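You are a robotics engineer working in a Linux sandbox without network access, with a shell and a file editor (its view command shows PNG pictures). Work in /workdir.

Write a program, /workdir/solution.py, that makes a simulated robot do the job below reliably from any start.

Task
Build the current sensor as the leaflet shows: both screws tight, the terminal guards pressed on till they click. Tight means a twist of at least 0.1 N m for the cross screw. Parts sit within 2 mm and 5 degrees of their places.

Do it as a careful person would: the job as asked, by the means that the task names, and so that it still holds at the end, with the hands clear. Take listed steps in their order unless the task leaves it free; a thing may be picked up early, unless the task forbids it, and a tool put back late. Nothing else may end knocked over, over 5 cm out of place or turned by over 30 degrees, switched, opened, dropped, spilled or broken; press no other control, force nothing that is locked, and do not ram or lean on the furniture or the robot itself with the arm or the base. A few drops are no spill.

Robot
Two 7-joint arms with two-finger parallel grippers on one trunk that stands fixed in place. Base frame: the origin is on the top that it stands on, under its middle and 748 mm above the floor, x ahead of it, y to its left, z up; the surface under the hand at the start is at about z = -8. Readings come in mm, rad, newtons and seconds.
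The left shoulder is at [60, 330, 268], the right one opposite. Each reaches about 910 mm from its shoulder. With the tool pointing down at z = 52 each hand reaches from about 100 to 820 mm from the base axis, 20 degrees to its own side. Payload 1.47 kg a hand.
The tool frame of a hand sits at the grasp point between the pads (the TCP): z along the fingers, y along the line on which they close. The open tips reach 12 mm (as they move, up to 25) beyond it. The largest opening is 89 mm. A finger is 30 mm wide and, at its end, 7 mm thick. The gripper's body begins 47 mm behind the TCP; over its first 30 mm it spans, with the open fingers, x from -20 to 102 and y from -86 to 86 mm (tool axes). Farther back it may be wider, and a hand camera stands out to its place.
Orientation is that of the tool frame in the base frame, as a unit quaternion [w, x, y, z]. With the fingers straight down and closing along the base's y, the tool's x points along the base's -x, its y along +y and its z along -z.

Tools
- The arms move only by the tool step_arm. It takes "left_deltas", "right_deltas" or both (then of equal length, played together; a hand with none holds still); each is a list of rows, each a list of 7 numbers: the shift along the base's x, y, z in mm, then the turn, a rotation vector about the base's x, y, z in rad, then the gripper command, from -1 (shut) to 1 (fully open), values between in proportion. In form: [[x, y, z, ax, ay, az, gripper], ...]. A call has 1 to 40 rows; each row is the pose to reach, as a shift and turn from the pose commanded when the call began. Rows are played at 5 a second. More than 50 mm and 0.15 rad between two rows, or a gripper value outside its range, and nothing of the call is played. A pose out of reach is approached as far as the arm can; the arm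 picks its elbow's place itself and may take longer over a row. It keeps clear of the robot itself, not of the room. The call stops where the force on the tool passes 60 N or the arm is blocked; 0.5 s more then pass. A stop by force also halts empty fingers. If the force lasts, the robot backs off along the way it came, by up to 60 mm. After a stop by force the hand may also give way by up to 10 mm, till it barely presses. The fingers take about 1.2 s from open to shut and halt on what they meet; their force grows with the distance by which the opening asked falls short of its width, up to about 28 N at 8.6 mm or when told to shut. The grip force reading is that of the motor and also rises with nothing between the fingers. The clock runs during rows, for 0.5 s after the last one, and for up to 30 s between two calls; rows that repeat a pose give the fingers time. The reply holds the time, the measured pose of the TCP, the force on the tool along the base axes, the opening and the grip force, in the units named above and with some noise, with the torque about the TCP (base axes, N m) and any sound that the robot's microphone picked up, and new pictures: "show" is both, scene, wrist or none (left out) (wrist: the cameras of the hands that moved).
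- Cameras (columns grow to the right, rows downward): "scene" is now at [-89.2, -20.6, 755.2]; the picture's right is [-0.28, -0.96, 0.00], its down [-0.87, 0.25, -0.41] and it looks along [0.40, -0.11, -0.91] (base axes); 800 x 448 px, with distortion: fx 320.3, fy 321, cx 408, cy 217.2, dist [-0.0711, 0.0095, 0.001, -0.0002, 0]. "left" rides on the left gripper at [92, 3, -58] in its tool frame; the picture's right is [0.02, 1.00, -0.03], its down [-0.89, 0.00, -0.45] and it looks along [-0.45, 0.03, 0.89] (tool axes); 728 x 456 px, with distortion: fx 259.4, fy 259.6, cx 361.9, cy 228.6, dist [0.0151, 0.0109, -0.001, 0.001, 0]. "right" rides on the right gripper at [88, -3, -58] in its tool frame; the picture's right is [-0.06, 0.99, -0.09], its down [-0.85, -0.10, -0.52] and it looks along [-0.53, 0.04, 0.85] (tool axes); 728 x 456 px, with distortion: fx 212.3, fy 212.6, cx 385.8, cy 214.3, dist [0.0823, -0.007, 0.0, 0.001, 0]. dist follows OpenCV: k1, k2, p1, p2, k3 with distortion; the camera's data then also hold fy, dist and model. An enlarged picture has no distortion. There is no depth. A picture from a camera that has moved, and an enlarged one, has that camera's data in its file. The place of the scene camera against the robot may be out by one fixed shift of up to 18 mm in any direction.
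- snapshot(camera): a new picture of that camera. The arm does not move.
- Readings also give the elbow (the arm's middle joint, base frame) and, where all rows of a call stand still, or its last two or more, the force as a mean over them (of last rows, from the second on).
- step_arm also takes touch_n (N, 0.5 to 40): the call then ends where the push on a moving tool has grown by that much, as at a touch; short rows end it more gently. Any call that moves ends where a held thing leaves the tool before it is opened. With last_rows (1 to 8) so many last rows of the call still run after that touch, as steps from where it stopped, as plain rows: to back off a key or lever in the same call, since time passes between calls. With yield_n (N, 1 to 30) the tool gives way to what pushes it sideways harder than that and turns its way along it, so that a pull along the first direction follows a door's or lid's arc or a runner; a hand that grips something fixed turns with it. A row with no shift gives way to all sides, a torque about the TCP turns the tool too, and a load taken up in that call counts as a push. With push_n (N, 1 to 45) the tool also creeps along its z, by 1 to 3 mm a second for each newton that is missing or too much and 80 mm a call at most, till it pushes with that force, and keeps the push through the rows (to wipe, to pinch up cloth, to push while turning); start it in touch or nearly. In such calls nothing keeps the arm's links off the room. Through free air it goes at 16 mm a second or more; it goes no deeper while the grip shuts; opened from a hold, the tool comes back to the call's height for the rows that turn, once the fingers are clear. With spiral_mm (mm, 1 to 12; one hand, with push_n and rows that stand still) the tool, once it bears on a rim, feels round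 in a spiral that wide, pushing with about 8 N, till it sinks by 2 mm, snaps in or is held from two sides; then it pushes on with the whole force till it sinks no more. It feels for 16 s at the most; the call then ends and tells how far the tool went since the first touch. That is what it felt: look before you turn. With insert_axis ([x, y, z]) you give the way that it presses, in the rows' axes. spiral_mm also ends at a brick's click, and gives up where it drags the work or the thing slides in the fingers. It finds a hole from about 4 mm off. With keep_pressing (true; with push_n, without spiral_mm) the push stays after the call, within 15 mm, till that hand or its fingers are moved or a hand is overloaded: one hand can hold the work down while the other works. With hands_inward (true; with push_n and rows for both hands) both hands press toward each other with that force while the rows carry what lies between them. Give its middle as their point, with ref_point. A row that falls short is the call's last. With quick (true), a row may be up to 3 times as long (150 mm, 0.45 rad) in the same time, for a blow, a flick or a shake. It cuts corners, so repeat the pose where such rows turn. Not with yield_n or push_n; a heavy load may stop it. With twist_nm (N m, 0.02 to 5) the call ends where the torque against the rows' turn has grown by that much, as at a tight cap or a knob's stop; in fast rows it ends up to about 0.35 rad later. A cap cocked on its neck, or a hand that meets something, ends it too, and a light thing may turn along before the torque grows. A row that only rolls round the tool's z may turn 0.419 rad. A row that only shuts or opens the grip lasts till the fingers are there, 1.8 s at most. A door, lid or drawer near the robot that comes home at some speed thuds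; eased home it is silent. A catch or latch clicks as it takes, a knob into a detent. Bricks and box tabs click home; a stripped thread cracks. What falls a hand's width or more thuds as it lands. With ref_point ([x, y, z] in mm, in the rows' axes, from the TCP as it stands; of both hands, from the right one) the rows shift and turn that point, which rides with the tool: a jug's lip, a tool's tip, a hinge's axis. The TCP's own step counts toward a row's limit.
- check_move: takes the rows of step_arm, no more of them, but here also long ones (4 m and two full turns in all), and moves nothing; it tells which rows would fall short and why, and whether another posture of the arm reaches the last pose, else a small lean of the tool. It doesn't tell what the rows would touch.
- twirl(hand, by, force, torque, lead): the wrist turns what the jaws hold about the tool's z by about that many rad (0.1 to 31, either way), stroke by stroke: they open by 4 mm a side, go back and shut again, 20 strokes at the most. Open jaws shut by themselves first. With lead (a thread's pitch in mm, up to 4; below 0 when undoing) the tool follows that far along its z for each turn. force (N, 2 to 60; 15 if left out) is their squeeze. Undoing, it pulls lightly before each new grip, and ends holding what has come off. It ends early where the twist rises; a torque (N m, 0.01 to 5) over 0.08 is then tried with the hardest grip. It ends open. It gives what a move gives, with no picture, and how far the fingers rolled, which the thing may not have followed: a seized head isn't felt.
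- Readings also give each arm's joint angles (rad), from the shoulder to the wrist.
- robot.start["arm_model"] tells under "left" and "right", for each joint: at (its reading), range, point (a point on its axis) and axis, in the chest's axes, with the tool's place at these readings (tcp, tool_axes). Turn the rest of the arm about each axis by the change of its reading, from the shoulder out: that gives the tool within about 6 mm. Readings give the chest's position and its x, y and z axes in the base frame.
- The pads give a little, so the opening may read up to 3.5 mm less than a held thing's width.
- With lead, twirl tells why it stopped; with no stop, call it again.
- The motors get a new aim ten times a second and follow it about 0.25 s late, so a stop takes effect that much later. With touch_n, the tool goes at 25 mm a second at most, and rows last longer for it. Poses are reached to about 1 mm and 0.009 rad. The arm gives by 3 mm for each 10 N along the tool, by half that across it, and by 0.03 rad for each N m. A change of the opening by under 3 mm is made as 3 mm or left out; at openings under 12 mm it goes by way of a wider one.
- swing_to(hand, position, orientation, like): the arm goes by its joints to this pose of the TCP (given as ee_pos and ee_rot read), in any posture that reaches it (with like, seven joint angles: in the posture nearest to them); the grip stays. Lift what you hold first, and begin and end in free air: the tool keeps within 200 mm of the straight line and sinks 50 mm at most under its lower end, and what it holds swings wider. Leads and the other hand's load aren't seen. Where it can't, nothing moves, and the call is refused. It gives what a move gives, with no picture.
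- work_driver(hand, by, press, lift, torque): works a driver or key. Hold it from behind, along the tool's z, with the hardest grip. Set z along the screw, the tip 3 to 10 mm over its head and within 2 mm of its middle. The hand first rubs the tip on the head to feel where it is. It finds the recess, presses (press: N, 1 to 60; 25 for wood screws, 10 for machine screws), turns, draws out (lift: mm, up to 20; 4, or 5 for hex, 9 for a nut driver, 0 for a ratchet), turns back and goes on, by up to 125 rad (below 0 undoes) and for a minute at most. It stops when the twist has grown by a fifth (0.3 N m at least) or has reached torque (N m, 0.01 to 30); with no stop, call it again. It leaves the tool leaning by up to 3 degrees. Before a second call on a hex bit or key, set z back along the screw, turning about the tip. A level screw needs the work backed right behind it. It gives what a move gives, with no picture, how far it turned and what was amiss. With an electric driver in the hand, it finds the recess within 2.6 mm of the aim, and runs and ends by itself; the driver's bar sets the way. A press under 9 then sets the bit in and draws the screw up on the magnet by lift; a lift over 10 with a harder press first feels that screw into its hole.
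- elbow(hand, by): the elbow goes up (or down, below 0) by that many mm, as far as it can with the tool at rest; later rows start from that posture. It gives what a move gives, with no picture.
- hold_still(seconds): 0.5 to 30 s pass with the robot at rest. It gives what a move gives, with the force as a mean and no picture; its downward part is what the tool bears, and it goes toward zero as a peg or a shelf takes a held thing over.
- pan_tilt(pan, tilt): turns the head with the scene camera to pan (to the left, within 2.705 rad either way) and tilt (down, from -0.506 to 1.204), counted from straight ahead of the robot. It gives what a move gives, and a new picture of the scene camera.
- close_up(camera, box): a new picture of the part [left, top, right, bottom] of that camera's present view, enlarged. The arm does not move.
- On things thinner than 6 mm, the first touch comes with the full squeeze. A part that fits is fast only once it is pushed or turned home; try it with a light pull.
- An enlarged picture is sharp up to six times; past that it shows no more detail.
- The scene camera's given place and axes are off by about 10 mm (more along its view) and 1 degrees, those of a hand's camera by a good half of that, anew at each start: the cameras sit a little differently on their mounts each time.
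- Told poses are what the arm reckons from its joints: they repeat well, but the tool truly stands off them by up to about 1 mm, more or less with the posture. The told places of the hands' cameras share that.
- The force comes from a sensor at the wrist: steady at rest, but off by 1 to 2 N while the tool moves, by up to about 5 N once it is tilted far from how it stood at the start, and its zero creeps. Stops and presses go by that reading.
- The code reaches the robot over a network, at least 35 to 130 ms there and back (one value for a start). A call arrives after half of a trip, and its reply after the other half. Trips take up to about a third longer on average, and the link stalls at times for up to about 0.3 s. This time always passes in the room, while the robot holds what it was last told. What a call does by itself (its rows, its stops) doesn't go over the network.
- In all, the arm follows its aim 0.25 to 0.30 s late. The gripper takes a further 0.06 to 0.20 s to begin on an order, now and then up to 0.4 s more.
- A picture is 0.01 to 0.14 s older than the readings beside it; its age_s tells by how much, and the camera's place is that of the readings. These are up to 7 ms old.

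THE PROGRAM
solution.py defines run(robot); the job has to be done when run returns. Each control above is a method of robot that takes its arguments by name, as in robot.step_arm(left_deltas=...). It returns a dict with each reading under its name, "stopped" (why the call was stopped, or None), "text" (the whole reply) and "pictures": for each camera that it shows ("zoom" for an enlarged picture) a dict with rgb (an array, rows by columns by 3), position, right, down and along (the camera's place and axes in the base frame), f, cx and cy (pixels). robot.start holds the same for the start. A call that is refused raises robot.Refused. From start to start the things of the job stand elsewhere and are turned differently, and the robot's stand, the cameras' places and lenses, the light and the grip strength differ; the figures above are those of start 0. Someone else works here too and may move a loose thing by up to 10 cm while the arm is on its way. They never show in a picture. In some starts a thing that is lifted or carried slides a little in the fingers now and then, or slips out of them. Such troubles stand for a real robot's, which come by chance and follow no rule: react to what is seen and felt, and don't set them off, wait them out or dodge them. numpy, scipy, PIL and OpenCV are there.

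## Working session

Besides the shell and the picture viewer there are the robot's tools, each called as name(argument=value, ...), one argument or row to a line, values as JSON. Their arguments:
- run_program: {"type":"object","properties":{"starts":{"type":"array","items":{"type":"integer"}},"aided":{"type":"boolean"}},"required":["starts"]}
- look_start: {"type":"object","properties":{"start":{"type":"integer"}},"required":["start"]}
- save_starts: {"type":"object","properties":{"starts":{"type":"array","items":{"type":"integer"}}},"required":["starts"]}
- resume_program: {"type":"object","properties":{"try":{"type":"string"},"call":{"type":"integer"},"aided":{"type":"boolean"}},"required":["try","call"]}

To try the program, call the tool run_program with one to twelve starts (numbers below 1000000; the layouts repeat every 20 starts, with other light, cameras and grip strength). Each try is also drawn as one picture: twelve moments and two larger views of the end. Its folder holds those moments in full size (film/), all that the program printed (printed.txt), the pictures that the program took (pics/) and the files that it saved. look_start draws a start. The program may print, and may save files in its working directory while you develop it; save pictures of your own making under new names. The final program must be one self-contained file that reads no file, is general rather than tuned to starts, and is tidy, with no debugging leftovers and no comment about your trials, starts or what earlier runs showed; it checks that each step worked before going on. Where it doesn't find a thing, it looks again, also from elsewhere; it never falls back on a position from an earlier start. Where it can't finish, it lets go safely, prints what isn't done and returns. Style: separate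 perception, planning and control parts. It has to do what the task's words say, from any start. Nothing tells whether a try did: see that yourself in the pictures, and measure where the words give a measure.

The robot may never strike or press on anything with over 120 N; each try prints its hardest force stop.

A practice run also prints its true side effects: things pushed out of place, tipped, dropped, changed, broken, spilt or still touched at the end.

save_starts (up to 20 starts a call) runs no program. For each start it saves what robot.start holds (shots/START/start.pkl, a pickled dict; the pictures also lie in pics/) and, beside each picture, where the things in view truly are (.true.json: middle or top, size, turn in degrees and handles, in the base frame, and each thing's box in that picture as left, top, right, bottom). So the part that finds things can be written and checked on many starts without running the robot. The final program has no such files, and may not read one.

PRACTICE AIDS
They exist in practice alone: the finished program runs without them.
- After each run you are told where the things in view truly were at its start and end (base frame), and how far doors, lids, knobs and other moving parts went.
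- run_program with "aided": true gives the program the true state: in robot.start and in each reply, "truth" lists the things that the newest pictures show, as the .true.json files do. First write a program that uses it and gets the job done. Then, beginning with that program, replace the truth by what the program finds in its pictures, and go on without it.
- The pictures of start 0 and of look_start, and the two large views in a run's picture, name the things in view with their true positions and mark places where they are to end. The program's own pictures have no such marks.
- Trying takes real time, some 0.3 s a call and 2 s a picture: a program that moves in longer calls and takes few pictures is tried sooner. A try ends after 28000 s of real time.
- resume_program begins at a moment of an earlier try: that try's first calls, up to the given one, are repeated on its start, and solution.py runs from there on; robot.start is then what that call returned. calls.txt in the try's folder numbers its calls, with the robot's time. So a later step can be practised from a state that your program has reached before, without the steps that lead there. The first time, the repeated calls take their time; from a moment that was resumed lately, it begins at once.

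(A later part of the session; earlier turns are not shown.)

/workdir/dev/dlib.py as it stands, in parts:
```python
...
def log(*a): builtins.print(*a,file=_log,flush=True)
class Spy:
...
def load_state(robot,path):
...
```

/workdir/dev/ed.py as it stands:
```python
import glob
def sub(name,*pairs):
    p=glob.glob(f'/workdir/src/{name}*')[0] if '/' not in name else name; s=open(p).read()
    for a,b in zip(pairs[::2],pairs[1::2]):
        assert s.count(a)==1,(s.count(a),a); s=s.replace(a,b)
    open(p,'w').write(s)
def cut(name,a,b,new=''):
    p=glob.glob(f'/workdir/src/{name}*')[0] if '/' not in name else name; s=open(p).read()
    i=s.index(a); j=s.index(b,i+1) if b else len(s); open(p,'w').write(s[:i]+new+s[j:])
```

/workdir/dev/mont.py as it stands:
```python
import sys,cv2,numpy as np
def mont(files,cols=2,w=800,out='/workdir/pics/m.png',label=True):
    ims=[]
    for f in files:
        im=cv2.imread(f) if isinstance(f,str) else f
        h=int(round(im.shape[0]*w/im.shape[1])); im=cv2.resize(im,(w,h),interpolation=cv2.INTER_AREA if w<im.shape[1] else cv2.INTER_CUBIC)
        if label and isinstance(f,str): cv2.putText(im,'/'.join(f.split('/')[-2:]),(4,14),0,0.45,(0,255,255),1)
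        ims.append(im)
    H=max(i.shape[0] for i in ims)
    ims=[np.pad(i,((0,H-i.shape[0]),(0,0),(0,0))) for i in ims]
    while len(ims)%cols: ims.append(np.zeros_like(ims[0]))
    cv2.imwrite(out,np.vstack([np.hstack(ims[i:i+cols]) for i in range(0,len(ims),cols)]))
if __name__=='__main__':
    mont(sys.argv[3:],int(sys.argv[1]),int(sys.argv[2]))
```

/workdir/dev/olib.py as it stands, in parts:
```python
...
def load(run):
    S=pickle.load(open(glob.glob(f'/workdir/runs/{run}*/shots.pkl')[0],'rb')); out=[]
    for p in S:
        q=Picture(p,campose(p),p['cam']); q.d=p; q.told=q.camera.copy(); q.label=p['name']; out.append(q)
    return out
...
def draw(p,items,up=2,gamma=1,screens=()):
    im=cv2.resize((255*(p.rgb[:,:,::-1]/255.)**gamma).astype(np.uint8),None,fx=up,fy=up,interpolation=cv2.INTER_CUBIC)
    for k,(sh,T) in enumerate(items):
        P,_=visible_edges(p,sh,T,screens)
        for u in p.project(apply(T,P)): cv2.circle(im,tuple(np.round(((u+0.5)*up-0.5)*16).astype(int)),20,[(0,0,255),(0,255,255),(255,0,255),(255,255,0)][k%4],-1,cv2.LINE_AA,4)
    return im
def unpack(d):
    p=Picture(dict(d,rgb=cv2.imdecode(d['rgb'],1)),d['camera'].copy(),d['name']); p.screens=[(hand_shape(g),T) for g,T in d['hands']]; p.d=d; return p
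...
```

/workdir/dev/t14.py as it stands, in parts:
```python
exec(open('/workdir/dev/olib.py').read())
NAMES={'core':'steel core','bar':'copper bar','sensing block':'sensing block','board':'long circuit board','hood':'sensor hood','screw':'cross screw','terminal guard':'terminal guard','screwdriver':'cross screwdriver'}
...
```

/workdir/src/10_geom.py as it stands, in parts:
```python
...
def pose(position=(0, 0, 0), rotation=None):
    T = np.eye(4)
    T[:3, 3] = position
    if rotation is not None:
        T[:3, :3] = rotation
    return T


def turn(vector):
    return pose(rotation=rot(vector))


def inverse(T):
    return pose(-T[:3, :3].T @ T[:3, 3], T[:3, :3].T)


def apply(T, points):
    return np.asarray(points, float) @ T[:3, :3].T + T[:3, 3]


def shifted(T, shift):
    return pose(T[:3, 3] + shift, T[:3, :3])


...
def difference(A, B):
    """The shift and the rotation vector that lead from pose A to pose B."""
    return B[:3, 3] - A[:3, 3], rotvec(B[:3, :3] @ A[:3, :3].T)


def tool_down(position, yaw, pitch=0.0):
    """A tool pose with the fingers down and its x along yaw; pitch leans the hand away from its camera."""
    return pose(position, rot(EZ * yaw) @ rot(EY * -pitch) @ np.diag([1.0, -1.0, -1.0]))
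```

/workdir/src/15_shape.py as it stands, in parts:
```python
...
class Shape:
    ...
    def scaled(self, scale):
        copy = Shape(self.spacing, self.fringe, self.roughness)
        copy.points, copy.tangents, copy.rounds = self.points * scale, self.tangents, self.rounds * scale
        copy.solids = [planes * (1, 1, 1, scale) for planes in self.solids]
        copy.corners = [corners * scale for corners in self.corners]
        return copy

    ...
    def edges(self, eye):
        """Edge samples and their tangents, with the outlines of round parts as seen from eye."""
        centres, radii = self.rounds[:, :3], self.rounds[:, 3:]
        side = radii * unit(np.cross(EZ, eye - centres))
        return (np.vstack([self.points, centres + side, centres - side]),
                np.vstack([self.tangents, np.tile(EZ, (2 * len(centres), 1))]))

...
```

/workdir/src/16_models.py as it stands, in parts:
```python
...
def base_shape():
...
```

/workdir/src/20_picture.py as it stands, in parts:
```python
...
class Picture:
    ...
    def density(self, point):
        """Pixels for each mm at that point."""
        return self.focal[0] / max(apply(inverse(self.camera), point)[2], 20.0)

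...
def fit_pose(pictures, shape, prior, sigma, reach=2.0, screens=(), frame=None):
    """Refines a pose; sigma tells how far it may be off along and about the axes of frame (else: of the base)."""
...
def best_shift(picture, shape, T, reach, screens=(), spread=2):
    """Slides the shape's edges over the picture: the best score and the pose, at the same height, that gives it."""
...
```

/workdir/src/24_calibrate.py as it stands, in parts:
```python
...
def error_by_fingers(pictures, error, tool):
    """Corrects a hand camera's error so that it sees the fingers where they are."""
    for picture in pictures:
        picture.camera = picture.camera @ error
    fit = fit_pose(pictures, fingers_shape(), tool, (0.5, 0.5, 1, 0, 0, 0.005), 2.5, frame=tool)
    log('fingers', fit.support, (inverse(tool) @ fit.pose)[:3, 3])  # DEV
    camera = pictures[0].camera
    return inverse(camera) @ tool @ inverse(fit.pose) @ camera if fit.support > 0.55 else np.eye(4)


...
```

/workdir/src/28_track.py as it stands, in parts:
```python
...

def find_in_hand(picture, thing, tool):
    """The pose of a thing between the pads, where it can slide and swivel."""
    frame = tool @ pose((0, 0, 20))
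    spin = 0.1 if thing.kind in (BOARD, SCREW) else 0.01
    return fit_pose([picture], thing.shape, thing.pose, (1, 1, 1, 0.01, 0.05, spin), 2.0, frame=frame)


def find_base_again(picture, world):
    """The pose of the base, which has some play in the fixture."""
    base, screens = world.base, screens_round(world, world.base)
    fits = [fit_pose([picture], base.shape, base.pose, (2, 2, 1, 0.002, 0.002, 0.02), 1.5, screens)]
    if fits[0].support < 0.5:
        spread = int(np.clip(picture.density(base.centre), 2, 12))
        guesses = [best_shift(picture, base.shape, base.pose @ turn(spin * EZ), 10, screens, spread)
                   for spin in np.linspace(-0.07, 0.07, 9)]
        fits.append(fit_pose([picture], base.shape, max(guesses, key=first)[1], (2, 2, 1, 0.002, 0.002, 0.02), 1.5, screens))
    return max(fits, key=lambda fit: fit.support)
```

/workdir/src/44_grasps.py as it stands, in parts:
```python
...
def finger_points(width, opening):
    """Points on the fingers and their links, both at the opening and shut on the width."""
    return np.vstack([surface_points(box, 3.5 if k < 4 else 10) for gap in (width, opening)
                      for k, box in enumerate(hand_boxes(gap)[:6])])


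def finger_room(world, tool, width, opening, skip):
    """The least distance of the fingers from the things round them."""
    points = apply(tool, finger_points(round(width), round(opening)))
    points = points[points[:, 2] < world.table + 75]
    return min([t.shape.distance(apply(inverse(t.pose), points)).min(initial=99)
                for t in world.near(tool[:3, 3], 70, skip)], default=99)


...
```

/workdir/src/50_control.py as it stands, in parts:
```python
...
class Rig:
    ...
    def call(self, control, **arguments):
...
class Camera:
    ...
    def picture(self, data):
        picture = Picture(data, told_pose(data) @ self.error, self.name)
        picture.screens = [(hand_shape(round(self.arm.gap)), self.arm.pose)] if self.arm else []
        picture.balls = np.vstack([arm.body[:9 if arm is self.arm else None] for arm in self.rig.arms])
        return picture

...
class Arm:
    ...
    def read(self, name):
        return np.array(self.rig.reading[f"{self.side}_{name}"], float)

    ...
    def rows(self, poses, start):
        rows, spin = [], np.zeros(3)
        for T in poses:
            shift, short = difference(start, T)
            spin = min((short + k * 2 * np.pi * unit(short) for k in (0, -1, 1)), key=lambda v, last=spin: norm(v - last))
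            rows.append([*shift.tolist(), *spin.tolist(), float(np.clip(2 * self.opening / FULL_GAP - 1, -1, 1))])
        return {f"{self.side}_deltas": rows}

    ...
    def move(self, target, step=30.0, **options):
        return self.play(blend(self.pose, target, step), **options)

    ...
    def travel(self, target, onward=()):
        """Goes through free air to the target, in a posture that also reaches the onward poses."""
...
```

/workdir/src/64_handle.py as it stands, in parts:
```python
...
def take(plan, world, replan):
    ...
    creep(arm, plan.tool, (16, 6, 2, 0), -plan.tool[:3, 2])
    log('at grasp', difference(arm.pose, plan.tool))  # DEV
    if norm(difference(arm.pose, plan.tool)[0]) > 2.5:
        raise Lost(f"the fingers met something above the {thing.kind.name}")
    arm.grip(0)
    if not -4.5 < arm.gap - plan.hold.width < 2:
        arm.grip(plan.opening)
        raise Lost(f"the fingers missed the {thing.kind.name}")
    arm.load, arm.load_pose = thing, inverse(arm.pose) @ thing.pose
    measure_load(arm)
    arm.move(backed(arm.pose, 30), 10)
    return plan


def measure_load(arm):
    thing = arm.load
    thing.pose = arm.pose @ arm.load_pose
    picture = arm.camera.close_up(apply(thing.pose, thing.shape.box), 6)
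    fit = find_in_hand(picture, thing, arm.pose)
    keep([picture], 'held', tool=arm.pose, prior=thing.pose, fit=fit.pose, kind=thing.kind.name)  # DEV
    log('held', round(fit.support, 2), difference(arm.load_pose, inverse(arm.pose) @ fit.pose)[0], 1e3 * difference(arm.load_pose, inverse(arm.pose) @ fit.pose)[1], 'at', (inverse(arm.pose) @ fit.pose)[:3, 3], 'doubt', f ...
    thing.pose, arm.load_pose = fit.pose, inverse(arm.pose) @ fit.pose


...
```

```bash
cd /workdir && grep -v '^  #' runs/009_start109/log.txt | cut -c1-230
```

```text
fingers 0.0 [0. 0. 0.]
calibrated 0.7519128100782643 0.980539205320495 [-1.33  3.35  3.65] [ 2.33 -7.14  0.92] [315.9   65.9    8.67] [-2.58  1.93] -86.60062060890857 [-0.09  0.03 -0.01]
fingers 0.0 [0. 0. 0.]
calibrated 0.7553981250703896 0.9802287369708974 [ 1.74 -0.04  2.64] [-2.04 -3.87  8.85] [316.09  65.7    9.01] [-1.74  2.07] -86.56785803780596 [0.05 0.04 0.11]
survey 
   bar rack 0.60 [373. 301.   4.] 0 
   board rack 0.81 [ 305. -161.    4.] 0 
   screw holder 0.72 [196.  59.   5.] 1 
   screwdriver 0.48 [441.  70.  14.] 90 
   hood 0.91 [ 470. -200.   10.] 0 
   board 0.79 [ 205. -262.   17.] 1 
   terminal guard 0.76 [141. -64.   4.] 1 
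   terminal guard 0.74 [ 172. -151.    4.] 1 
   bar 0.91 [309. 367.   1.] 0 
   bar 0.80 [372. 305.  12.] 0 
   bar 0.80 [375. 269.   1.] 6 
   sensing block 0.88 [198. 371.   5.] 0 
   sensing block 0.79 [ 88. 123.   5.] 0 
   sensing block 0.75 [  9. 192.   5.] 1 
   core 0.86 [430. 421.  10.] 0 
   core 0.86 [299. 235.  10.] 0 
   core 0.84 [213. -17.  10.] 0 
   screw 0.69 [488.   6.   3.] 76 
   screw 0.60 [220. 174.   3.] 76
STATE 0 call 70
===== core 74
plans [('left', np.float64(0.2), array([430., 421.,  10.])), ('right', np.float64(0.3), array([299., 235.,  10.])), ('right', np.float64(0.0), array([213., -17.,  10.]))]
neighbour screw holder 0.8181856535316046 [-0.95 -0.86 -0.93]
neighbour terminal guard 0.8185816801462636 [-0.9   0.02 -0.03]
settle [(0.93, array([213.15, -17.3 ,   0.64]), array([ 0.33, 45.74])), (0.92, array([213.12, -17.38,   0.36]), array([ 0.  , 45.75]))]
look core 0.9274340124672991 0.9150762217826617 [ 0.51 -0.35  0.3 ]
check 0.9494502533474116 [-0.02 -0.02  0.05]
settle [(0.94, array([213.1 , -17.37,   0.46]), array([ 0.31, 45.77])), (0.93, array([213.13, -17.36,   0.38]), array([ 0.  , 45.78]))]
at grasp (array([-0.07, -0.26, -0.25]), array([0., 0., 0.]))
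held 0.88 [ 0.96 -0.01 -1.08] [-0.59  5.9   2.47] at [ 0.69 -0.07 35.04] doubt [0.2  0.13 0.18]
held 0.97 [-1.25  0.23  0.47] [-1.37 -9.66  0.94] at [-0.56  0.16 35.51] doubt [0.19 0.12 0.17]
base 0.86 [-0.11 -0.26  0.14] [ 2.01 -0.93 -0.21]
crept False (array([  0.61,   0.07, -10.34]), array([0., 0., 0.]))
held 0.88 [0.46 0.29 0.11] [0.26 0.95 0.64] at [-0.1   0.45 35.62] doubt [0.2  0.12 0.17]
base 0.81 [0.16 0.21 0.18] [ 1.08 -0.92 -0.46]
crept False (array([ 0.09, -0.36, -0.45]), array([0.01, 0.  , 0.  ]))
base 0.84 [-0.64  0.04 -0.19] [ 1.41 -0.99 -0.8 ]
seated 0.85 (array([0.31, 0.13, 0.4 ]), array([-0., -0.,  0.]))
===== core 101
plans [('left', np.float64(0.2), array([430., 421.,  10.])), ('right', np.float64(0.3), array([299., 235.,  10.]))]
neighbour bar rack 0.618610732209636 [-2.22  1.93  0.11]
settle [(0.96, array([428.19, 419.4 ,   0.12]), array([  0.4 , 141.99])), (0.96, array([428.14, 419.44,   0.01]), array([  0.  , 142.01]))]
look core 0.9559892792535303 0.958379578317326 [-1.45 -1.44 -0.12]
check 0.9591772468241093 [ 0.39 -0.18  0.35]
settle [(0.86, array([427.9 , 419.68,   1.03]), array([  0.23, 142.08])), (0.86, array([428.14, 419.45,   0.64]), array([  0.  , 142.05]))]
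at grasp (array([-0.76, -0.15, -0.49]), array([-0., -0., -0.]))
held 0.94 [-0.24  0.47  0.38] [-1.51 -4.45 -1.97] at [-0.05 -0.02 36.65] doubt [0.18 0.11 0.17]
held 0.94 [ 0.87 -0.14 -1.34] [ 1.04  7.27 -0.16] at [ 0.82 -0.16 35.3 ] doubt [0.19 0.11 0.17]
base 0.8 [ 0.03 -0.09 -0.29] [ 0.87 -0.42 -0.26]
crept False (array([ 0.55, -0.4 , -9.96]), array([-0.,  0., -0.]))
held 0.85 [-0.93 -0.23  0.71] [ 2.   -7.55 -0.76] at [-0.12 -0.39 36.01] doubt [0.2  0.1  0.18]
base 0.76 [-0.   -0.    0.14] [ 0.66 -0.22 -0.62]
crept True (array([-0.74,  0.73, -0.51]), array([-0.,  0., -0.]))
base 0.82 [ 0.78 -0.39 -0.16] [ 1.21 -0.11 -4.61]
seated 0.88 (array([-0.16,  0.06,  0.47]), array([ 0.01, -0.  ,  0.01]))
===== core 132
plans [('right', np.float64(0.2), array([299., 235.,  10.]))]
neighbour bar rack 0.48686412214529523 [ 2.1  -3.77  0.03]
neighbour bar 0.9453236731687081 [-0.51 -1.62  0.38]
neighbour bar 0.9244903819683917 [-6.83 -6.72 10.59]
settle [(0.96, array([299.12, 233.83,  -0.41]), array([  0.76, 106.91])), (0.95, array([299.04, 234.4 ,   0.08]), array([  0.  , 106.98]))]
look core 0.9320195084909576 0.9457032278276233 [-0.19 -0.96 -0.18]
check 0.9532725640937638 [-0.09 -0.01  0.37]
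settle [(0.93, array([298.94, 234.51,   0.57]), array([  0.25, 106.91])), (0.92, array([298.92, 234.5 ,   0.47]), array([  0. , 106.9]))]
at grasp (array([ 1.12, -0.4 , -0.26]), array([-0.01,  0.  , -0.  ]))
held 0.93 [-0.16 -0.26 -0.28] [ 3.42 -3.42 -1.23] at [-0.62  0.5  35.76] doubt [0.19 0.03 0.16]
held 0.87 [ 2.13 -0.52 -1.2 ] [-3.96 18.26  3.32] at [ 1.51 -0.01 34.56] doubt [0.21 0.12 0.18]
base 0.82 [0.16 0.2  0.2 ] [ 1.27 -0.8   0.48]
crept False (array([ -0.38,   0.03, -10.5 ]), array([ 0., -0., -0.]))
held 0.92 [-1.8   0.35  0.95] [  0.17 -17.69   0.16] at [-0.29  0.34 35.51] doubt [0.2  0.12 0.17]
base 0.78 [-0.12 -0.11  0.1 ] [ 0.52 -0.9  -0.61]
crept True (array([-0.25,  0.18, -0.66]), array([-0., -0.,  0.]))
base 0.78 [ 0.07  0.06 -0.08] [ 0.94 -0.65 -0.86]
seated 0.93 (array([ 0.41, -0.6 ,  0.29]), array([-0.01, -0.  ,  0.  ]))
STATE 1 call 182
===== bar 157
plans [('left', np.float64(0.9), array([309., 367.,   1.])), ('right', np.float64(2.9), array([371., 304.,  12.])), ('right', np.float64(1.0), array([368., 262.,  11.]))]
neighbour bar rack 0.6482975995312108 [-1.5   3.18 -0.06]
neighbour bar 0.9574234687639585 [-1.16 -0.34 -0.11]
settle [(0.98, array([308.61, 366.29,  -0.27]), array([ 0.32, 11.35])), (0.98, array([308.65, 366.33,  -0.01]), array([ 0.  , 11.38]))]
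look bar 0.9857806431541501 0.9791647171499559 [-0.8  -0.97 -0.41]
check 0.9741566940654658 [ 0.11 -0.18 -0.03]
settle [(0.93, array([308.72, 366.2 ,   0.1 ]), array([ 0.72, 11.35])), (0.93, array([308.71, 366.23,   0.01]), array([ 0.  , 11.35]))]
at grasp (array([-0.57, -0.13, -0.01]), array([-0., -0.,  0.]))
held 0.97 [-0.02  0.03 -0.47] [-3.27 -2.7   4.99] at [32.78 -0.1  24.93] doubt [0.04 0.07 0.12]
held 0.94 [0.09 0.12 0.42] [-3.47 -2.72  0.01] at [32.87  0.02 25.35] doubt [0.04 0.08 0.12]
base 0.79 [ 0.   -0.06 -0.38] [ 0.75 -2.04 -0.55]
crept False (array([  0.4 ,  -0.04, -21.05]), array([-0.01, -0.  , -0.  ]))
held 0.94 [-0.    0.12 -0.1 ] [-2.57  3.16 -0.06] at [32.87  0.13 25.24] doubt [0.04 0.08 0.12]
base 0.79 [ 0.02 -0.02  0.17] [ 0.96 -1.54 -0.15]
crept True (array([-0.  , -0.6 , -2.28]), array([ 0.,  0., -0.]))
base 0.8 [ 0.07  0.63 -0.12] [ 1.56 -1.8   1.02]
seated 0.94 (array([-0.11,  0.33,  0.06]), array([-0.,  0.,  0.]))
===== bar 190
plans [('right', np.float64(2.8), array([370., 304.,  12.])), ('right', np.float64(1.4), array([368., 262.,  11.]))]
neighbour bar rack 0.6773088229924007 [ 0.33 -2.95  0.33]
neighbour bar 0.93918942589634 [ 0.35  0.83 -0.2 ]
settle [(0.98, array([366.8 , 262.54,  12.14]), array([ 0.58, 10.83]))]
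look bar 0.9828282041477756 0.9824601433786546 [-1.26  0.51  1.46]
check 0.9774519921789107 [0.12 0.09 0.2 ]
settle [(0.96, array([366.87, 262.56,  12.37]), array([ 0.15, 10.85]))]
at grasp (array([ 0.37, -0.16, -0.17]), array([ 0., -0., -0.]))
held 0.97 [ 0.22 -0.12 -0.42] [ 0.98 -2.64  1.64] at [49.64 -0.22 23.49] doubt [0.07 0.08 0.16]
held 0.97 [-0.01  0.12  0.38] [ 0.26 -1.37  0.54] at [49.62 -0.1  23.87] doubt [0.07 0.08 0.16]
base 0.78 [ 0.14 -0.61  0.42] [-0.   -0.39  1.11]
crept False (array([ -0.1 ,   0.82, -21.54]), array([ 0.  , -0.01, -0.  ]))
held 0.94 [-0.27  0.07 -0.13] [-0.12  0.96 -1.3 ] at [49.35 -0.03 23.74] doubt [0.07 0.08 0.16]
base 0.78 [-0.24 -0.18  0.14] [-0.37 -0.73  0.17]
crept True (array([-0.56, -0.02, -2.58]), array([ 0.,  0., -0.]))
base 0.81 [ 0.56  0.69 -0.17] [ 0.42 -0.73 -0.81]
seated 0.95 (array([-0.09, -0.42,  0.1 ]), array([-0., -0., -0.]))
===== bar 219
plans [('right', np.float64(2.9), array([370., 304.,  12.]))]
neighbour bar rack 0.7441071216607742 [-0.22 -0.18 -0.34]
settle [(0.98, array([370.09, 303.77,  11.82]), array([1.66, 2.15]))]
look bar 0.9789876943733954 0.9813855949590797 [-0.14 -0.59  0.55]
Traceback (most recent call last):
  File "solution.py", line 8, in run
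    log('=====',stage.kind.name,round(time.time()-robot.t0)); fit_part(rig,world,stage,seat)
                                                              ~~~~~~~~^^^^^^^^^^^^^^^^^^^^^^
  File "/workdir/src/66_job.py", line 33, in fit_part
    plan = take(plan, world, lambda: plan_fitting({plan.arm: plan.arm.planner}, world, plan.thing, seat))
  File "/workdir/src/64_handle.py", line 44, in take
    raise Unreachable(f"no room to take the {thing.kind.name}")
<run_path>.Unreachable: no room to take the bar
```

```bash
cd /workdir && cat > dev/show.py <<'E'
# show.py RUN label [indices] : overlays of kept pictures
exec(open('/workdir/dev/olib.py').read())
run=glob.glob(f'/workdir/runs/{sys.argv[1]}*')[0]; D=pickle.load(open(f'{run}/kept.pkl','rb'))
st=sorted(glob.glob(f'{run}/state_*')); scale=float(os.environ.get('S',0)) or pickle.load(open(st[0],'rb'))['scale']
D=[d for d in D if d['label'] in sys.argv[2].split(',')]; print(len(D),[(i,d['n']) for i,d in enumerate(D)] if len(sys.argv)<4 else '')
if len(sys.argv)>3:
    D=[D[int(i)] for i in sys.argv[3].split(',')]; ims=[]
    for d in D:
        p=unpack(d); sh=next((k.shape for k in KINDS if k.name==d.get('kind')),base_shape()).scaled(d.get('scale',scale))
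        im=draw(p,[(sh,d['fit'])] if 'fit' in d and not os.environ.get('RAW') else [],2,float(os.environ.get('G',0.8))); cv2.putText(im,f"{d['label']} #{d['n']}",(8,30),0,1,(0,255,255),2); ims.append(im)
    n=len(ims); cols=1 if n==1 else 2 if n<=4 else 3; mont(ims,cols,{1:1100,2:760,3:600}[cols])
E
python3 dev/show.py 009 held 0,1,2,7,8,11; sed -n '/===== core 74/,/===== core 101/p' runs/009_start109/log.txt | grep step_arm | cut -c1-220
```

```text
15 
  #71 t90.4 step_arm right_deltas=2x[ 0.    0.    0.    0.    0.    0.   -0.44] -> [310.1, -409.7, 319.7] F[-0.1, 0.1, -0.1] M[0.0, -0.02, 0.0] g24.8  
  #73 t93.9 step_arm right_deltas=14x[ -97.35  392.68 -215.56   -0.      0.      0.8    -0.44] -> [212.4, -17.0, 103.9] F[-0.4, -0.1, 0.1] M[0.02, -0.05, 0.0] g24.8  
  #74 t94.7 step_arm right_deltas=1x[ 0.    0.    0.    0.    0.    0.   -0.44] -> [212.9, -17.1, 104.2] F[-0.3, -0.2, 0.1] M[0.03, -0.04, 0.0] g24.8  
  #78 t96.7 step_arm right_deltas=3x[  0.22  -0.28 -33.97  -0.     0.     0.    -0.44] -> [212.9, -17.5, 70.5] F[-0.3, -0.1, 0.1] M[0.02, -0.04, 0.0] g24.8  
  #79 t97.5 step_arm right_deltas=1x[ 0.    0.    0.    0.    0.    0.   -0.44] -> [212.8, -17.6, 70.5] F[-0.3, -0.1, 0.0] M[0.02, -0.04, 0.0] g24.8  
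  #81 t99.1 step_arm right_deltas=1x[  0.33   0.24 -19.25  -0.     0.    -0.    -0.44] touch_n=5.0 -> [213.7, -17.5, 50.8] F[-0.2, -0.1, -0.2] M[0.02, -0.02, 0.0] g24.8  
  #82 t100.0 step_arm right_deltas=1x[-0.57  0.14 -9.55  0.   -0.01 -0.   -0.44] touch_n=5.0 -> [212.5, -17.6, 41.2] F[-0.2, 0.0, -0.3] M[-0.01, -0.04, -0.01] g24.8  
  #83 t100.9 step_arm right_deltas=1x[ 0.63  0.24 -3.95  0.    0.   -0.   -0.44] touch_n=5.0 -> [213.5, -17.0, 37.7] F[-0.3, -0.3, 0.1] M[0.05, -0.05, 0.0] g24.8  
  #84 t101.7 step_arm right_deltas=1x[-0.37 -0.36 -2.45 -0.   -0.    0.   -0.44] touch_n=5.0 -> [213.2, -17.1, 35.5] F[-0.2, -0.1, 0.3] M[0.03, -0.03, 0.0] g24.8  
  #85 t103.3 step_arm right_deltas=2x[ 0.  0.  0.  0.  0.  0. -1.] -> [213.2, -17.2, 35.4] F[-0.2, -0.1, 0.4] M[0.01, -0.03, 0.0] g14.8  
  #87 t104.6 step_arm right_deltas=3x[-0.13  0.01 30.    0.    0.    0.   -1.  ] -> [213.0, -18.0, 65.6] F[-0.2, 0.0, -0.7] M[0.01, -0.03, -0.01] g14.8  
  #89 t107.0 step_arm right_deltas=8x[103.06  83.14  24.78  -0.     0.     0.83  -1.  ] -> [315.9, 65.5, 90.1] F[-0.2, 0.0, -0.3] M[0.0, -0.02, 0.0] g14.8  
  #90 t107.8 step_arm right_deltas=1x[ 0.  0.  0.  0.  0.  0. -1.] -> [315.9, 65.6, 89.9] F[-0.2, 0.0, -0.4] M[0.0, -0.03, 0.0] g14.8  
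  #93 t108.9 step_arm right_deltas=1x[-0.19  0.17 -6.92  0.01  0.    0.   -1.  ] touch_n=5.0 -> [316.0, 65.8, 83.0] F[-0.4, 0.2, -0.2] M[-0.02, -0.06, -0.01] g14.8  
  #94 t110.5 step_arm right_deltas=1x[ -0.29  -0.03 -24.23  -0.     0.    -0.    -1.  ] touch_n=5.0 -> [315.1, 65.7, 58.7] F[-0.4, -0.2, -0.4] M[0.04, -0.05, -0.01] g14.8  
  #95 t111.3 step_arm right_deltas=1x[ 0.  0.  0.  0.  0.  0. -1.] -> [315.1, 65.5, 58.8] F[-0.3, -0.2, -0.3] M[0.03, -0.04, -0.01] g14.8  
  #98 t112.4 step_arm right_deltas=1x[ 0.49  0.04 -2.74  0.    0.   -0.   -1.  ] touch_n=5.0 -> [315.4, 65.6, 56.5] F[-0.6, 0.1, -0.2] M[-0.02, -0.08, -0.01] g14.8  
  #99 t113.2 step_arm right_deltas=1x[ 0.19 -0.06 -2.44  0.   -0.   -0.   -1.  ] touch_n=5.0 -> [316.4, 65.6, 54.0] F[-0.4, -0.1, -0.4] M[0.02, -0.06, 0.0] g14.8  
  #100 t114.0 step_arm right_deltas=1x[-0.81 -0.06 -2.94 -0.   -0.   -0.   -1.  ] touch_n=5.0 -> [315.2, 65.4, 50.4] F[0.0, 0.2, -0.7] M[-0.02, -0.03, 0.0] g14.8  
  #101 t114.8 step_arm right_deltas=1x[ 0.39  0.14 -3.25 -0.   -0.    0.01 -1.  ] touch_n=5.0 -> [315.5, 65.9, 49.1] F[-0.5, -0.5, 2.6] M[0.02, -0.04, -0.01] g14.8  
  #102 t116.0 step_arm right_deltas=2x[ 0.    0.    0.    0.    0.    0.   -0.56] -> [315.5, 65.7, 47.8] F[-0.3, 0.0, 0.0] M[0.0, -0.05, -0.01] g20.0  
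  #103 t117.6 step_arm right_deltas=5x[ 0.    0.   64.62  0.    0.    0.   -0.56] -> [315.6, 65.7, 112.4] F[-0.7, -0.3, -0.1] M[0.04, -0.1, -0.01] g20.0  
  #104 t118.4 step_arm right_deltas=1x[ 0.    0.    0.    0.    0.    0.   -0.56] -> [315.8, 65.8, 112.4] F[-0.3, -0.1, 0.0] M[0.02, -0.05, -0.01] g20.0  
```

View /workdir/pics/m.png

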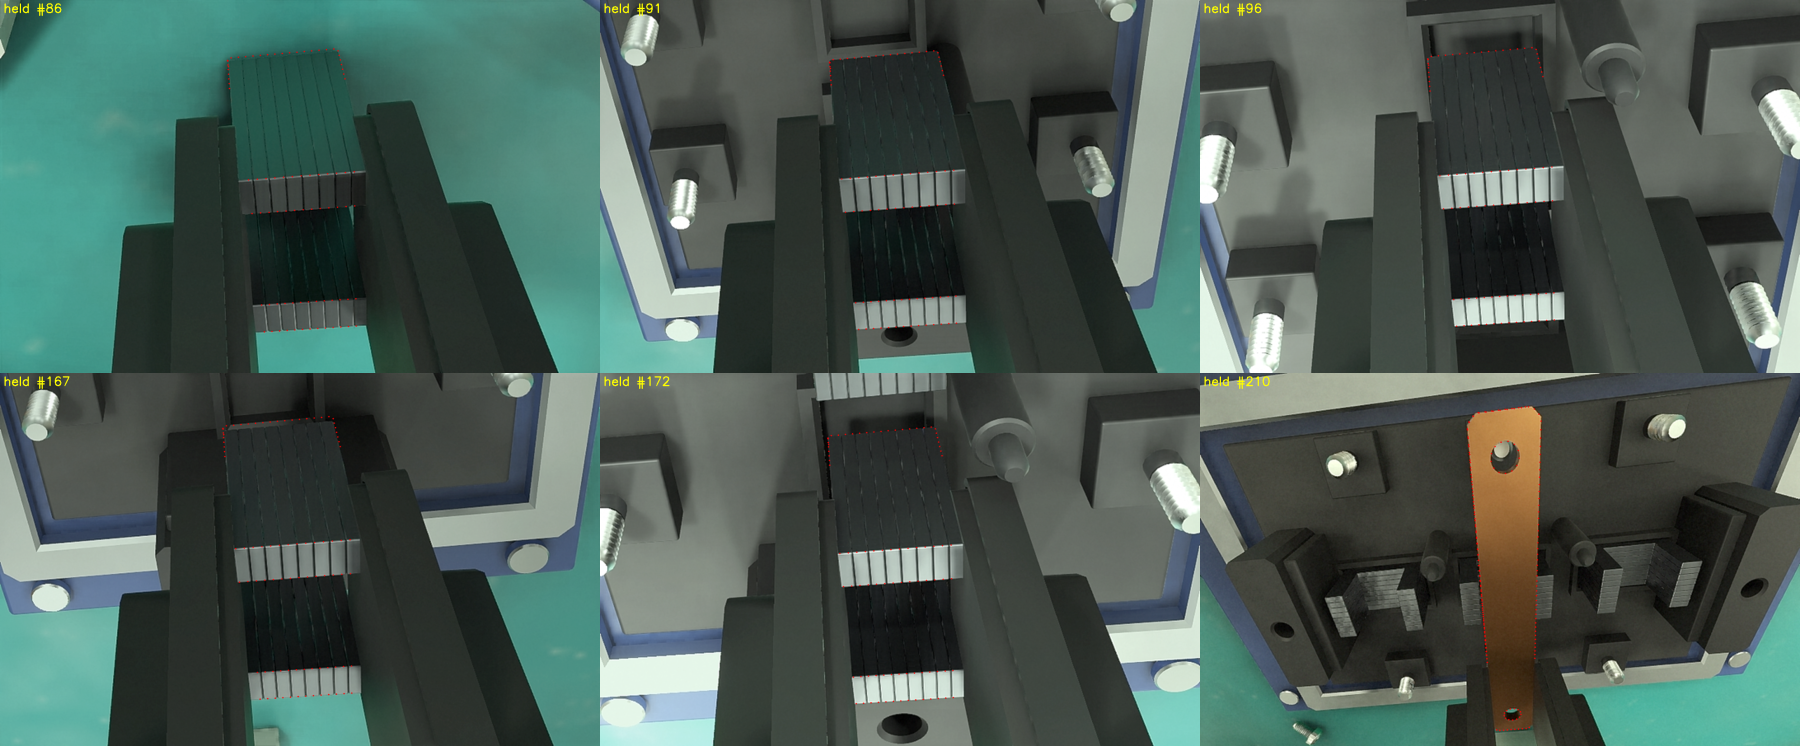

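```bash
cd /workdir && cp solution.py dev/main1.py && cat > solution.py <<'E'
exec(open('/workdir/dev/dlib.py').read())
def run(robot):
    robot=Spy(robot); SPY.append(robot); rig,world=load_state(robot,'/workdir/runs/009_start109/state_0.pkl')
    arm=rig.arms[1]
    for yaw,P in ((1.6,(316,65,110)),(0.1,(280,105,110))):
      T=tool_down(P,yaw)
      for name,g,gr,rows,opt in (('open',0,0,1,{}),('pos1',1,0,1,{}),('pos.6',.6,0,1,{}),('full',1,1,1,{}),('pos1 3rows',1,0,3,{}),('pos1 touch',1,0,1,dict(touch_n=5))):
        arm.travel(shifted(T,(10,10,50))); arm.move(shifted(T,30*EZ)); E=[]
        for k in range(12):
            h=30-2*k; s,w=difference(arm.pose,shifted(T,h*EZ)); E.append([*s,*w*1e3])
            row=[*(g*s-2*EZ),*(gr*w),1]
            rig.call('step_arm',right_deltas=[list(map(float,row))]*rows,**opt)
        E=np.array(E); log('R',name,'rms',np.sqrt((E[2:]**2).mean(0)),'\nR   x',E[:,0].round(1),'y',E[:,1].round(1),'\nR   rx',E[:,3].round(),'ry',E[:,4].round(),'rz',E[:,5].round())
E
```

```text
(no output)
```

resume_program(
  try="009_start109",
  call=70,
)

```text
start 109: the program ran to its end; ended at 237 s after 181 calls; force stops 0; side effects: none; picture: runs/010_start109/film.png
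truly, at the start (base frame, mm): steel core middle [298.0, 234.0, 10.0], turned -73.0 degrees; copper bar middle [309.0, 366.0, 1.0], turned -79.0 degrees; sensing block middle [198.0, 369.0, 6.0], turned 144.0 degrees; steel core middle [428.0, 419.0, 10.0], turned 142.0 degrees; copper bar middle [370.0, 304.0, 13.0], turned -88.0 degrees; sensing block middle [88.0, 122.0, 6.0], turned -179.0 degrees; steel core middle [213.0, -17.0, 10.0], turned 46.0 degrees; copper bar middle [366.0, 263.0, 13.0], turned -79.0 degrees; sensing block middle [9.0, 190.0, 6.0], turned -94.0 degrees; long circuit board middle [209.0, -265.0, 8.0], turned -165.0 degrees; sensor hood middle [469.0, -199.0, 10.0], turned 6.0 degrees; terminal guard middle [172.0, -151.0, 6.0], turned -165.0 degrees; terminal guard middle [141.0, -64.0, 6.0], turned 111.0 degrees; leaflet middle [605.0, 130.0, 136.0], turned -82.0 degrees; cross screwdriver middle [447.0, 68.0, 13.0], turned -58.0 degrees; current sensor base middle [316.0, 65.0, 25.0], turned -86.0 degrees
truly, at the end (base frame, mm): steel core middle [298.0, 234.0, 10.0], turned -73.0 degrees; copper bar middle [309.0, 366.0, 1.0], turned -79.0 degrees; sensing block middle [198.0, 369.0, 6.0], turned 144.0 degrees; steel core middle [428.0, 419.0, 10.0], turned 142.0 degrees; copper bar middle [370.0, 304.0, 13.0], turned -88.0 degrees; sensing block middle [88.0, 122.0, 6.0], turned -179.0 degrees; steel core middle [213.0, -17.0, 10.0], turned 46.0 degrees; copper bar middle [366.0, 263.0, 13.0], turned -79.0 degrees; sensing block middle [9.0, 190.0, 6.0], turned -94.0 degrees; long circuit board middle [209.0, -265.0, 8.0], turned -165.0 degrees; sensor hood middle [469.0, -199.0, 10.0], turned 6.0 degrees; cross screw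 middle [221.0, 173.0, 3.0], turned 99.0 degrees; terminal guard middle [172.0, -151.0, 6.0], turned -165.0 degrees; cross screw middle [183.0, 103.0, 3.0], turned -121.0 degrees; terminal guard middle [141.0, -64.0, 6.0], turned 111.0 degrees; current sensor base middle [316.0, 65.0, 25.0], turned -86.0 degrees
```

```bash
cd /workdir && grep '^R' runs/010*/log.txt | sed 's/  */ /g'
```

```text
R open rms [0.29 0.3 0.55 0.47 3. 3.75] 
R x [-0.3 -0.5 -0.5 -0.3 -0.1 -0.3 -0.4 -0.2 -0.1 -0.2 0. -0.4] y [0.3 0.4 0.2 0.4 0.2 0.1 0.1 0.1 0.4 0.5 0.4 0.2] 
R rx [0. 0. 0. 0. 1. 0. 0. 0. 0. 0. 0. 0.] ry [-3. -3. -3. -3. -4. -3. -3. -3. -3. -3. -3. -3.] rz [4. 4. 4. 4. 4. 4. 4. 4. 4. 4. 4. 4.]
R pos1 rms [0.59 0.09 0.33 1.29 2.18 3.75] 
R x [ 0.1 -0.5 -0.5 0.7 -0.2 -0.4 0.5 -0.4 0.8 -0.7 0.6 -0.8] y [-0.6 0.7 -0.2 -0.1 0.1 0. 0.1 0. 0. 0. 0.1 0.1] 
R rx [0. 1. 1. 0. 1. 1. 0. 1. 1. 1. 1. 1.] ry [-3. -1. -1. -3. -1. -1. -3. -1. -1. -4. -1. -1.] rz [4. 4. 4. 4. 4. 4. 4. 4. 4. 4. 4. 4.]
R pos.6 rms [0.33 0.39 0.42 5.66 0.08 3.75] 
R x [-0.7 0. 0.1 0.1 -0.2 0.2 -0.2 -0.3 -0.4 0.8 0.1 0.2] y [ 0. 0.1 0.3 -0.9 0.3 0.2 0. -0.2 0.2 0.1 -0.1 -0.6] 
R rx [3. 6. 6. 6. 6. 6. 6. 6. 6. 6. 6. 6.] ry [0. 0. 0. 0. 0. 0. 0. 0. 0. 0. 0. 0.] rz [4. 4. 4. 4. 4. 4. 4. 4. 4. 4. 4. 4.]
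R full rms [0.45 0.46 0.41 3.05 3.73 4.27] 
R x [ 0.1 0.4 0.5 -0.8 0.4 -0.2 -0.4 0.4 -0.3 0.6 -0.4 0.1] y [-0.2 0.1 -0.3 -0.1 0.5 -0.5 0.8 -0.4 -0.3 -0.3 0.5 0.5] 
R rx [-3. -1. -2. 9. -1. -3. 0. -3. 0. 0. 0. -0.] ry [-0. -1. 7. -3. -1. -0. 0. -0. -3. 0. 0. 8.] rz [ 4. 4. -5. -5. 4. 4. -5. 4. 4. -5. -5. 4.]
R pos1 3rows rms [0.48 0.22 0.34 1.43 1.39 3.75] 
R x [ 0.1 -0.2 -0.2 -0.1 0. -0.1 -0.1 1. -0.5 -0.3 0.6 -0.7] y [-1.4 0.9 -0.2 0. -0.1 0. 0.1 0. -0.1 0.1 -0.4 0.5] 
R rx [0. 1. 1. 1. 1. 1. 1. 1. 1. 1. 1. 1.] ry [ 0. -1. -1. -1. -1. -1. -1. -1. -1. -1. -1. -1.] rz [4. 4. 4. 4. 4. 4. 4. 4. 4. 4. 4. 4.]
R pos1 touch rms [0.43 0.42 0.46 2.83 0.04 3.75] 
R x [ 0.4 -0.7 -0.1 0.5 0.2 0.3 -0.8 0.1 0.2 0.3 -0.7 0.4] y [-0.5 0. 0.2 0. -0.1 -0.5 0.8 -0.1 0. 0.3 -0.7 0.5] 
R rx [-3. -3. -3. -3. -3. -3. -3. -3. -3. -3. -3. -3.] ry [-0. -0. -0. -0. -0. -0. -0. -0. -0. -0. -0. -0.] rz [4. 4. 4. 4. 4. 4. 4. 4. 4. 4. 4. 4.]
R open rms [0.22 0.2 0.6 4.15 3.15 0.02] 
R x [ 0.3 0.6 0.2 0.4 0.2 0. 0.1 0.3 0.2 0.2 0.2 -0.2] y [ 0.5 0.3 0.4 0.1 0.3 0.1 0.2 0.1 0.1 0.2 0. -0.2] 
R rx [4. 4. 4. 4. 4. 4. 4. 4. 4. 4. 4. 4.] ry [-2. -4. -4. -4. -2. -2. -2. -4. -4. -4. -4. -2.] rz [ 2. -0. -0. -0. -0. -0. -0. -0. -0. -0. -0. -0.]
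R pos1 rms [0.4 0.47 0.39 2.34 4.11 2.01] 
R x [ 0.6 -0.5 0.3 -0.6 0.3 0.4 -0.7 -0.3 0.5 -0.2 -0.1 -0.1] y [ 0.4 -0.5 -0.6 0.4 -0.5 0.5 -0.1 -0.3 0.8 -0.2 -0.6 0.3] 
R rx [2. 2. 2. 2. 2. 2. 4. 2. 4. 2. 2. 2.] ry [2. 4. 4. 4. 4. 4. 4. 4. 4. 4. 4. 4.] rz [-2. -2. -2. -2. -2. -2. -2. -2. -2. -2. -2. -2.]
R pos.6 rms [0.31 0.25 0.41 1.77 4.78 2.01] 
R x [-0.1 0.1 0.2 0.4 0.3 0.3 -0.1 -0.3 -0.3 0. -0.1 -0.6] y [ 0.4 0. 0. -0.3 -0.4 -0.3 0.3 0.1 0.2 -0.2 -0.3 0.1] 
R rx [2. 2. 2. 2. 2. 2. 2. 2. 2. 2. 2. 2.] ry [6. 6. 4. 4. 4. 4. 4. 6. 6. 6. 4. 4.] rz [-2. -2. -2. -2. -2. -2. -2. -2. -2. -2. -2. -2.]
R full rms [0.45 0.5 0.54 4.02 4.22 3.99] 
R x [-0.2 0.8 -0.7 0.2 0.5 -0.8 0.4 -0.5 0.3 0.1 -0.1 -0.3] y [-0.1 -0.6 0.4 -0.2 -0.4 1. -0.9 0.5 0.2 -0.2 -0.1 -0.1] 
R rx [ 4. -4. 6. -6. 6. -6. 4. -2. 0. 2. 0. 0.] ry [ 8. -2. -4. -2. 8. -2. -2. -2. -2. 8. -2. -2.] rz [-2. -2. 8. -2. -2. -2. -0. 6. 2. -6. 2. 2.]
R pos1 3rows rms [0.33 0.4 0.28 5.99 0.3 1.98] 
R x [-0.1 -0.1 -0.1 0. -0.2 -0.2 0.9 -0.3 -0.1 0.1 -0.2 -0.1] y [ 0.1 -0.4 -0.6 0.7 -0.3 -0.2 0. -0.3 0.7 -0.1 -0.1 0.1] 
R rx [6. 6. 6. 6. 6. 6. 6. 6. 6. 6. 6. 6.] ry [0. 0. 0. 0. 0. 0. 0. 0. 0. 0. 0. 0.] rz [2. 2. 2. 2. 2. 2. 2. 2. 2. 2. 2. 2.]
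R pos1 touch rms [0.48 0.25 0.42 4.05 1.4 1.98] 
R x [-0.5 0.4 -0.1 -0.5 0.8 -0.7 0.2 0.5 -0.7 0.2 -0.3 0.1] y [ 0. 0.4 0. 0. -0.5 0.1 -0.2 0.1 -0.2 0.1 0.4 0.3] 
R rx [-4. -4. -4. -4. -4. -4. -4. -4. -4. -4. -4. -4.] ry [ 2. 2. -0. 2. -0. -0. 2. 2. -0. 2. 2. 2.] rz [2. 2. 2. 2. 2. 2. 2. 2. 2. 2. 2. 2.]
```

```bash
cd /workdir/dev
cat > e1.py <<'E'
from ed import *
sub('50','''        rows, spin = [], np.zeros(3)
        for T in poses:
            shift, short = difference(start, T)
''','''        """The rows for these poses, in the whole steps in which the arm moves."""
        rows, spin = [], np.zeros(3)
        for T in poses:
            shift, short = difference(start, T)
            shift, short = shift.round(), short * (np.abs(short) > 0.0055)
''')
sub('24','''        picture.camera = picture.camera @ error
    fit = fit_pose(pictures, fingers''','''        picture.camera, picture.screens = picture.camera @ error, []
    fit = fit_pose(pictures, fingers''')
sub('44','''    points = apply(tool, finger_points(round(width), round(opening)))
''','''    points = apply(tool, finger_points(round(width), round(opening))) + 1.3 * EZ
''','"""The least distance of the fingers from the things round them."""','"""The least distance of the fingers from the things round them; the tips may just touch what lies below."""')
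cut('28','def find_in_hand','def find_base_again','''def find_in_hand(picture, thing, tool):
    """The pose of a thing between the pads, where it can slide and swivel."""
    frame = tool @ pose((0, 0, 20))
    spin = 0.1 if thing.kind in (BOARD, SCREW) else 0.01
    snug = (0.1, 0.5, 0.1, 0.003, 0.003, spin) if thing.kind.small else (0.3, 0.5, 0.3, 0.005, 0.01, spin)
    fit = fit_pose([picture], thing.shape, thing.pose, snug, 1.0, frame=frame)
    if fit.support > 0.72:
        return fit
    guesses = []
    for slide, swivel in itertools.product(np.arange(-1, 13), np.arange(-8, 9) * min(0.05, 2 / thing.radius)):
        T = shifted(frame @ turn(swivel * EY) @ inverse(frame) @ thing.pose, -slide * EZ)
        guesses.append((best_shift(picture, thing.shape, T, 0, spread=int(picture.density(thing.centre)))[0], T))
    guesses.sort(key=first, reverse=True)
    slid = max((fit_pose([picture], thing.shape, T, (0.3, 0.3, 1, 0.005, 0.05, spin), 1.5, frame=frame)
                for _, T in guesses[:4]), key=lambda f: f.support)
    log('slid?', fit.support, slid.support)  # DEV
    return slid if slid.support > fit.support + 0.07 else fit


''')
sub('64','''inverse(arm.pose) @ thing.pose
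    measure_load''','''squeezed(inverse(arm.pose) @ thing.pose, plan.hold)
    measure_load''','def measure_load','''def squeezed(T, hold):
    """The pose in the tool frame that a thing takes when the pads have centred it and turned it square."""
    grip = T @ hold.tool
    square = rot(np.cross(grip[:3, 1], EY)) @ grip[:3, :3]
    return pose(grip[:3, 3] * (1, 0, 1), square) @ inverse(hold.tool)


def measure_load''')
E
python3 e1.py; cp main1.py ../solution.py
```

```text
(no output)
```

run_program(
  starts=[109],
  aided=true,
)

```text
start 109: the program ran to its end; ended at 125 s after 114 calls; force stops 0; side effects: none; picture: runs/011_start109/film.png
truly, at the start (base frame, mm): steel core middle [298.0, 234.0, 10.0], turned -73.0 degrees; copper bar middle [309.0, 366.0, 1.0], turned -79.0 degrees; sensing block middle [198.0, 369.0, 6.0], turned 144.0 degrees; steel core middle [428.0, 419.0, 10.0], turned 142.0 degrees; copper bar middle [370.0, 304.0, 13.0], turned -88.0 degrees; sensing block middle [88.0, 122.0, 6.0], turned -179.0 degrees; steel core middle [213.0, -17.0, 10.0], turned 46.0 degrees; copper bar middle [366.0, 263.0, 13.0], turned -79.0 degrees; sensing block middle [9.0, 190.0, 6.0], turned -94.0 degrees; long circuit board middle [209.0, -265.0, 8.0], turned -165.0 degrees; sensor hood middle [469.0, -199.0, 10.0], turned 6.0 degrees; terminal guard middle [172.0, -151.0, 6.0], turned -165.0 degrees; terminal guard middle [141.0, -64.0, 6.0], turned 111.0 degrees; leaflet middle [605.0, 130.0, 136.0], turned -82.0 degrees; cross screwdriver middle [447.0, 68.0, 13.0], turned -58.0 degrees; current sensor base middle [316.0, 65.0, 25.0], turned -86.0 degrees
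truly, at the end (base frame, mm): steel core middle [298.0, 234.0, 10.0], turned -73.0 degrees; copper bar middle [309.0, 366.0, 1.0], turned -79.0 degrees; sensing block middle [198.0, 369.0, 6.0], turned 144.0 degrees; steel core middle [428.0, 419.0, 10.0], turned 142.0 degrees; copper bar middle [370.0, 304.0, 13.0], turned -88.0 degrees; sensing block middle [88.0, 122.0, 6.0], turned -179.0 degrees; steel core middle [316.0, 66.0, 24.0], turned 94.0 degrees; copper bar middle [366.0, 263.0, 13.0], turned -79.0 degrees; sensing block middle [9.0, 190.0, 6.0], turned -94.0 degrees; long circuit board middle [209.0, -265.0, 8.0], turned -165.0 degrees; sensor hood middle [469.0, -199.0, 10.0], turned 6.0 degrees; cross screw middle [221.0, 173.0, 3.0], turned 99.0 degrees; terminal guard middle [172.0, -151.0, 6.0], turned -165.0 degrees; cross screw middle [183.0, 103.0, 3.0], turned -121.0 degrees; terminal guard middle [141.0, -64.0, 6.0], turned 111.0 degrees; capacitor middle [539.0, 447.0, 22.0], turned -83.0 degrees
FAILED
real 101.81013774871826 cpu 21.718445584
```

```bash
cd /workdir && grep -v '^  #' runs/011*/log.txt | grep -v '^neigh\|^settle\|^check\|^plans\|^   [a-z]' | sed 's/  */ /g; s/array//g'| cut -c1-150
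```

```text
fingers 0.8855406724006675 [ 0.21 -0.12 0.44]
calibrated 0.7428669634963521 0.9806750180660778 [-1.34 3.37 3.49] [ 2.21 -6.74 -0.19] [315.99 65.81 8.89] [-2.4 1.72] -86.49499761228547 [-0.08 0.03 
fingers 0.8896262069416265 [ 0.11 0.07 -0.47]
calibrated 0.7598011726523805 0.9803524460761114 [1.71 0.05 2.63] [-2.04 -3.81 8.6 ] [316.08 65.71 8.97] [-1.9 2.09] -86.5534592201589 [0.02 0.06 0.49
survey 
STATE 0 call 70
===== core 68
look core 0.9411615283724655 0.9278156579832829 [ 0.42 -0.32 0.2 ]
at grasp (([-0.33, -0.49, 0.19]), ([-0., -0., 0.]))
held 0.87 [-0.16 -0.14 -0.2 ] [-0.36 -1.35 2.88] at [-0.83 -0.14 35.68] doubt [0.07 0.11 0.06]
held 0.96 [ 0.04 0.16 -0.03] [-0.08 -1.32 0.32] at [-0.8 0.02 35.65] doubt [0.07 0.11 0.06]
base 0.86 [-0.19 -0.23 0.21] [ 1.74 -0.92 0.25]
crept False (([ -0.21, 0.17, -10.64]), ([-0., -0., 0.]))
held 0.95 [-0.07 0.22 -0.12] [-0.09 -0.4 0.59] at [-0.87 0.24 35.53] doubt [0.07 0.11 0.06]
base 0.81 [ 0.07 -0.14 0.11] [ 1.06 -0.83 -0.23]
crept True (([-0.57, -0.33, -0.16]), ([-0., 0., 0.]))
base 0.85 [ 0.25 0.3 -0.16] [ 1.6 -0.52 1.13]
seated 0.86 (([0.15, 0.04, 0.37]), ([-0., -0., 0.]))
===== core 95
look core 0.777099187182772 0.8635515718440805 [-0.82 -1.82 22.5 ]
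Traceback (most recent call last):
 File "solution.py", line 8, in run
 log('=====',stage.kind.name,round(time.time()-robot.t0)); fit_part(rig,world,stage,seat)
 ~~~~~~~~^^^^^^^^^^^^^^^^^^^^^^
 File "/workdir/src/66_job.py", line 33, in fit_part
 plan = take(plan, world, lambda: plan_fitting({plan.arm: plan.arm.planner}, world, plan.thing, seat))
 File "/workdir/src/64_handle.py", line 44, in take
 raise Unreachable(f"no room to take the {thing.kind.name}")
<run_path>.Unreachable: no room to take the core
```

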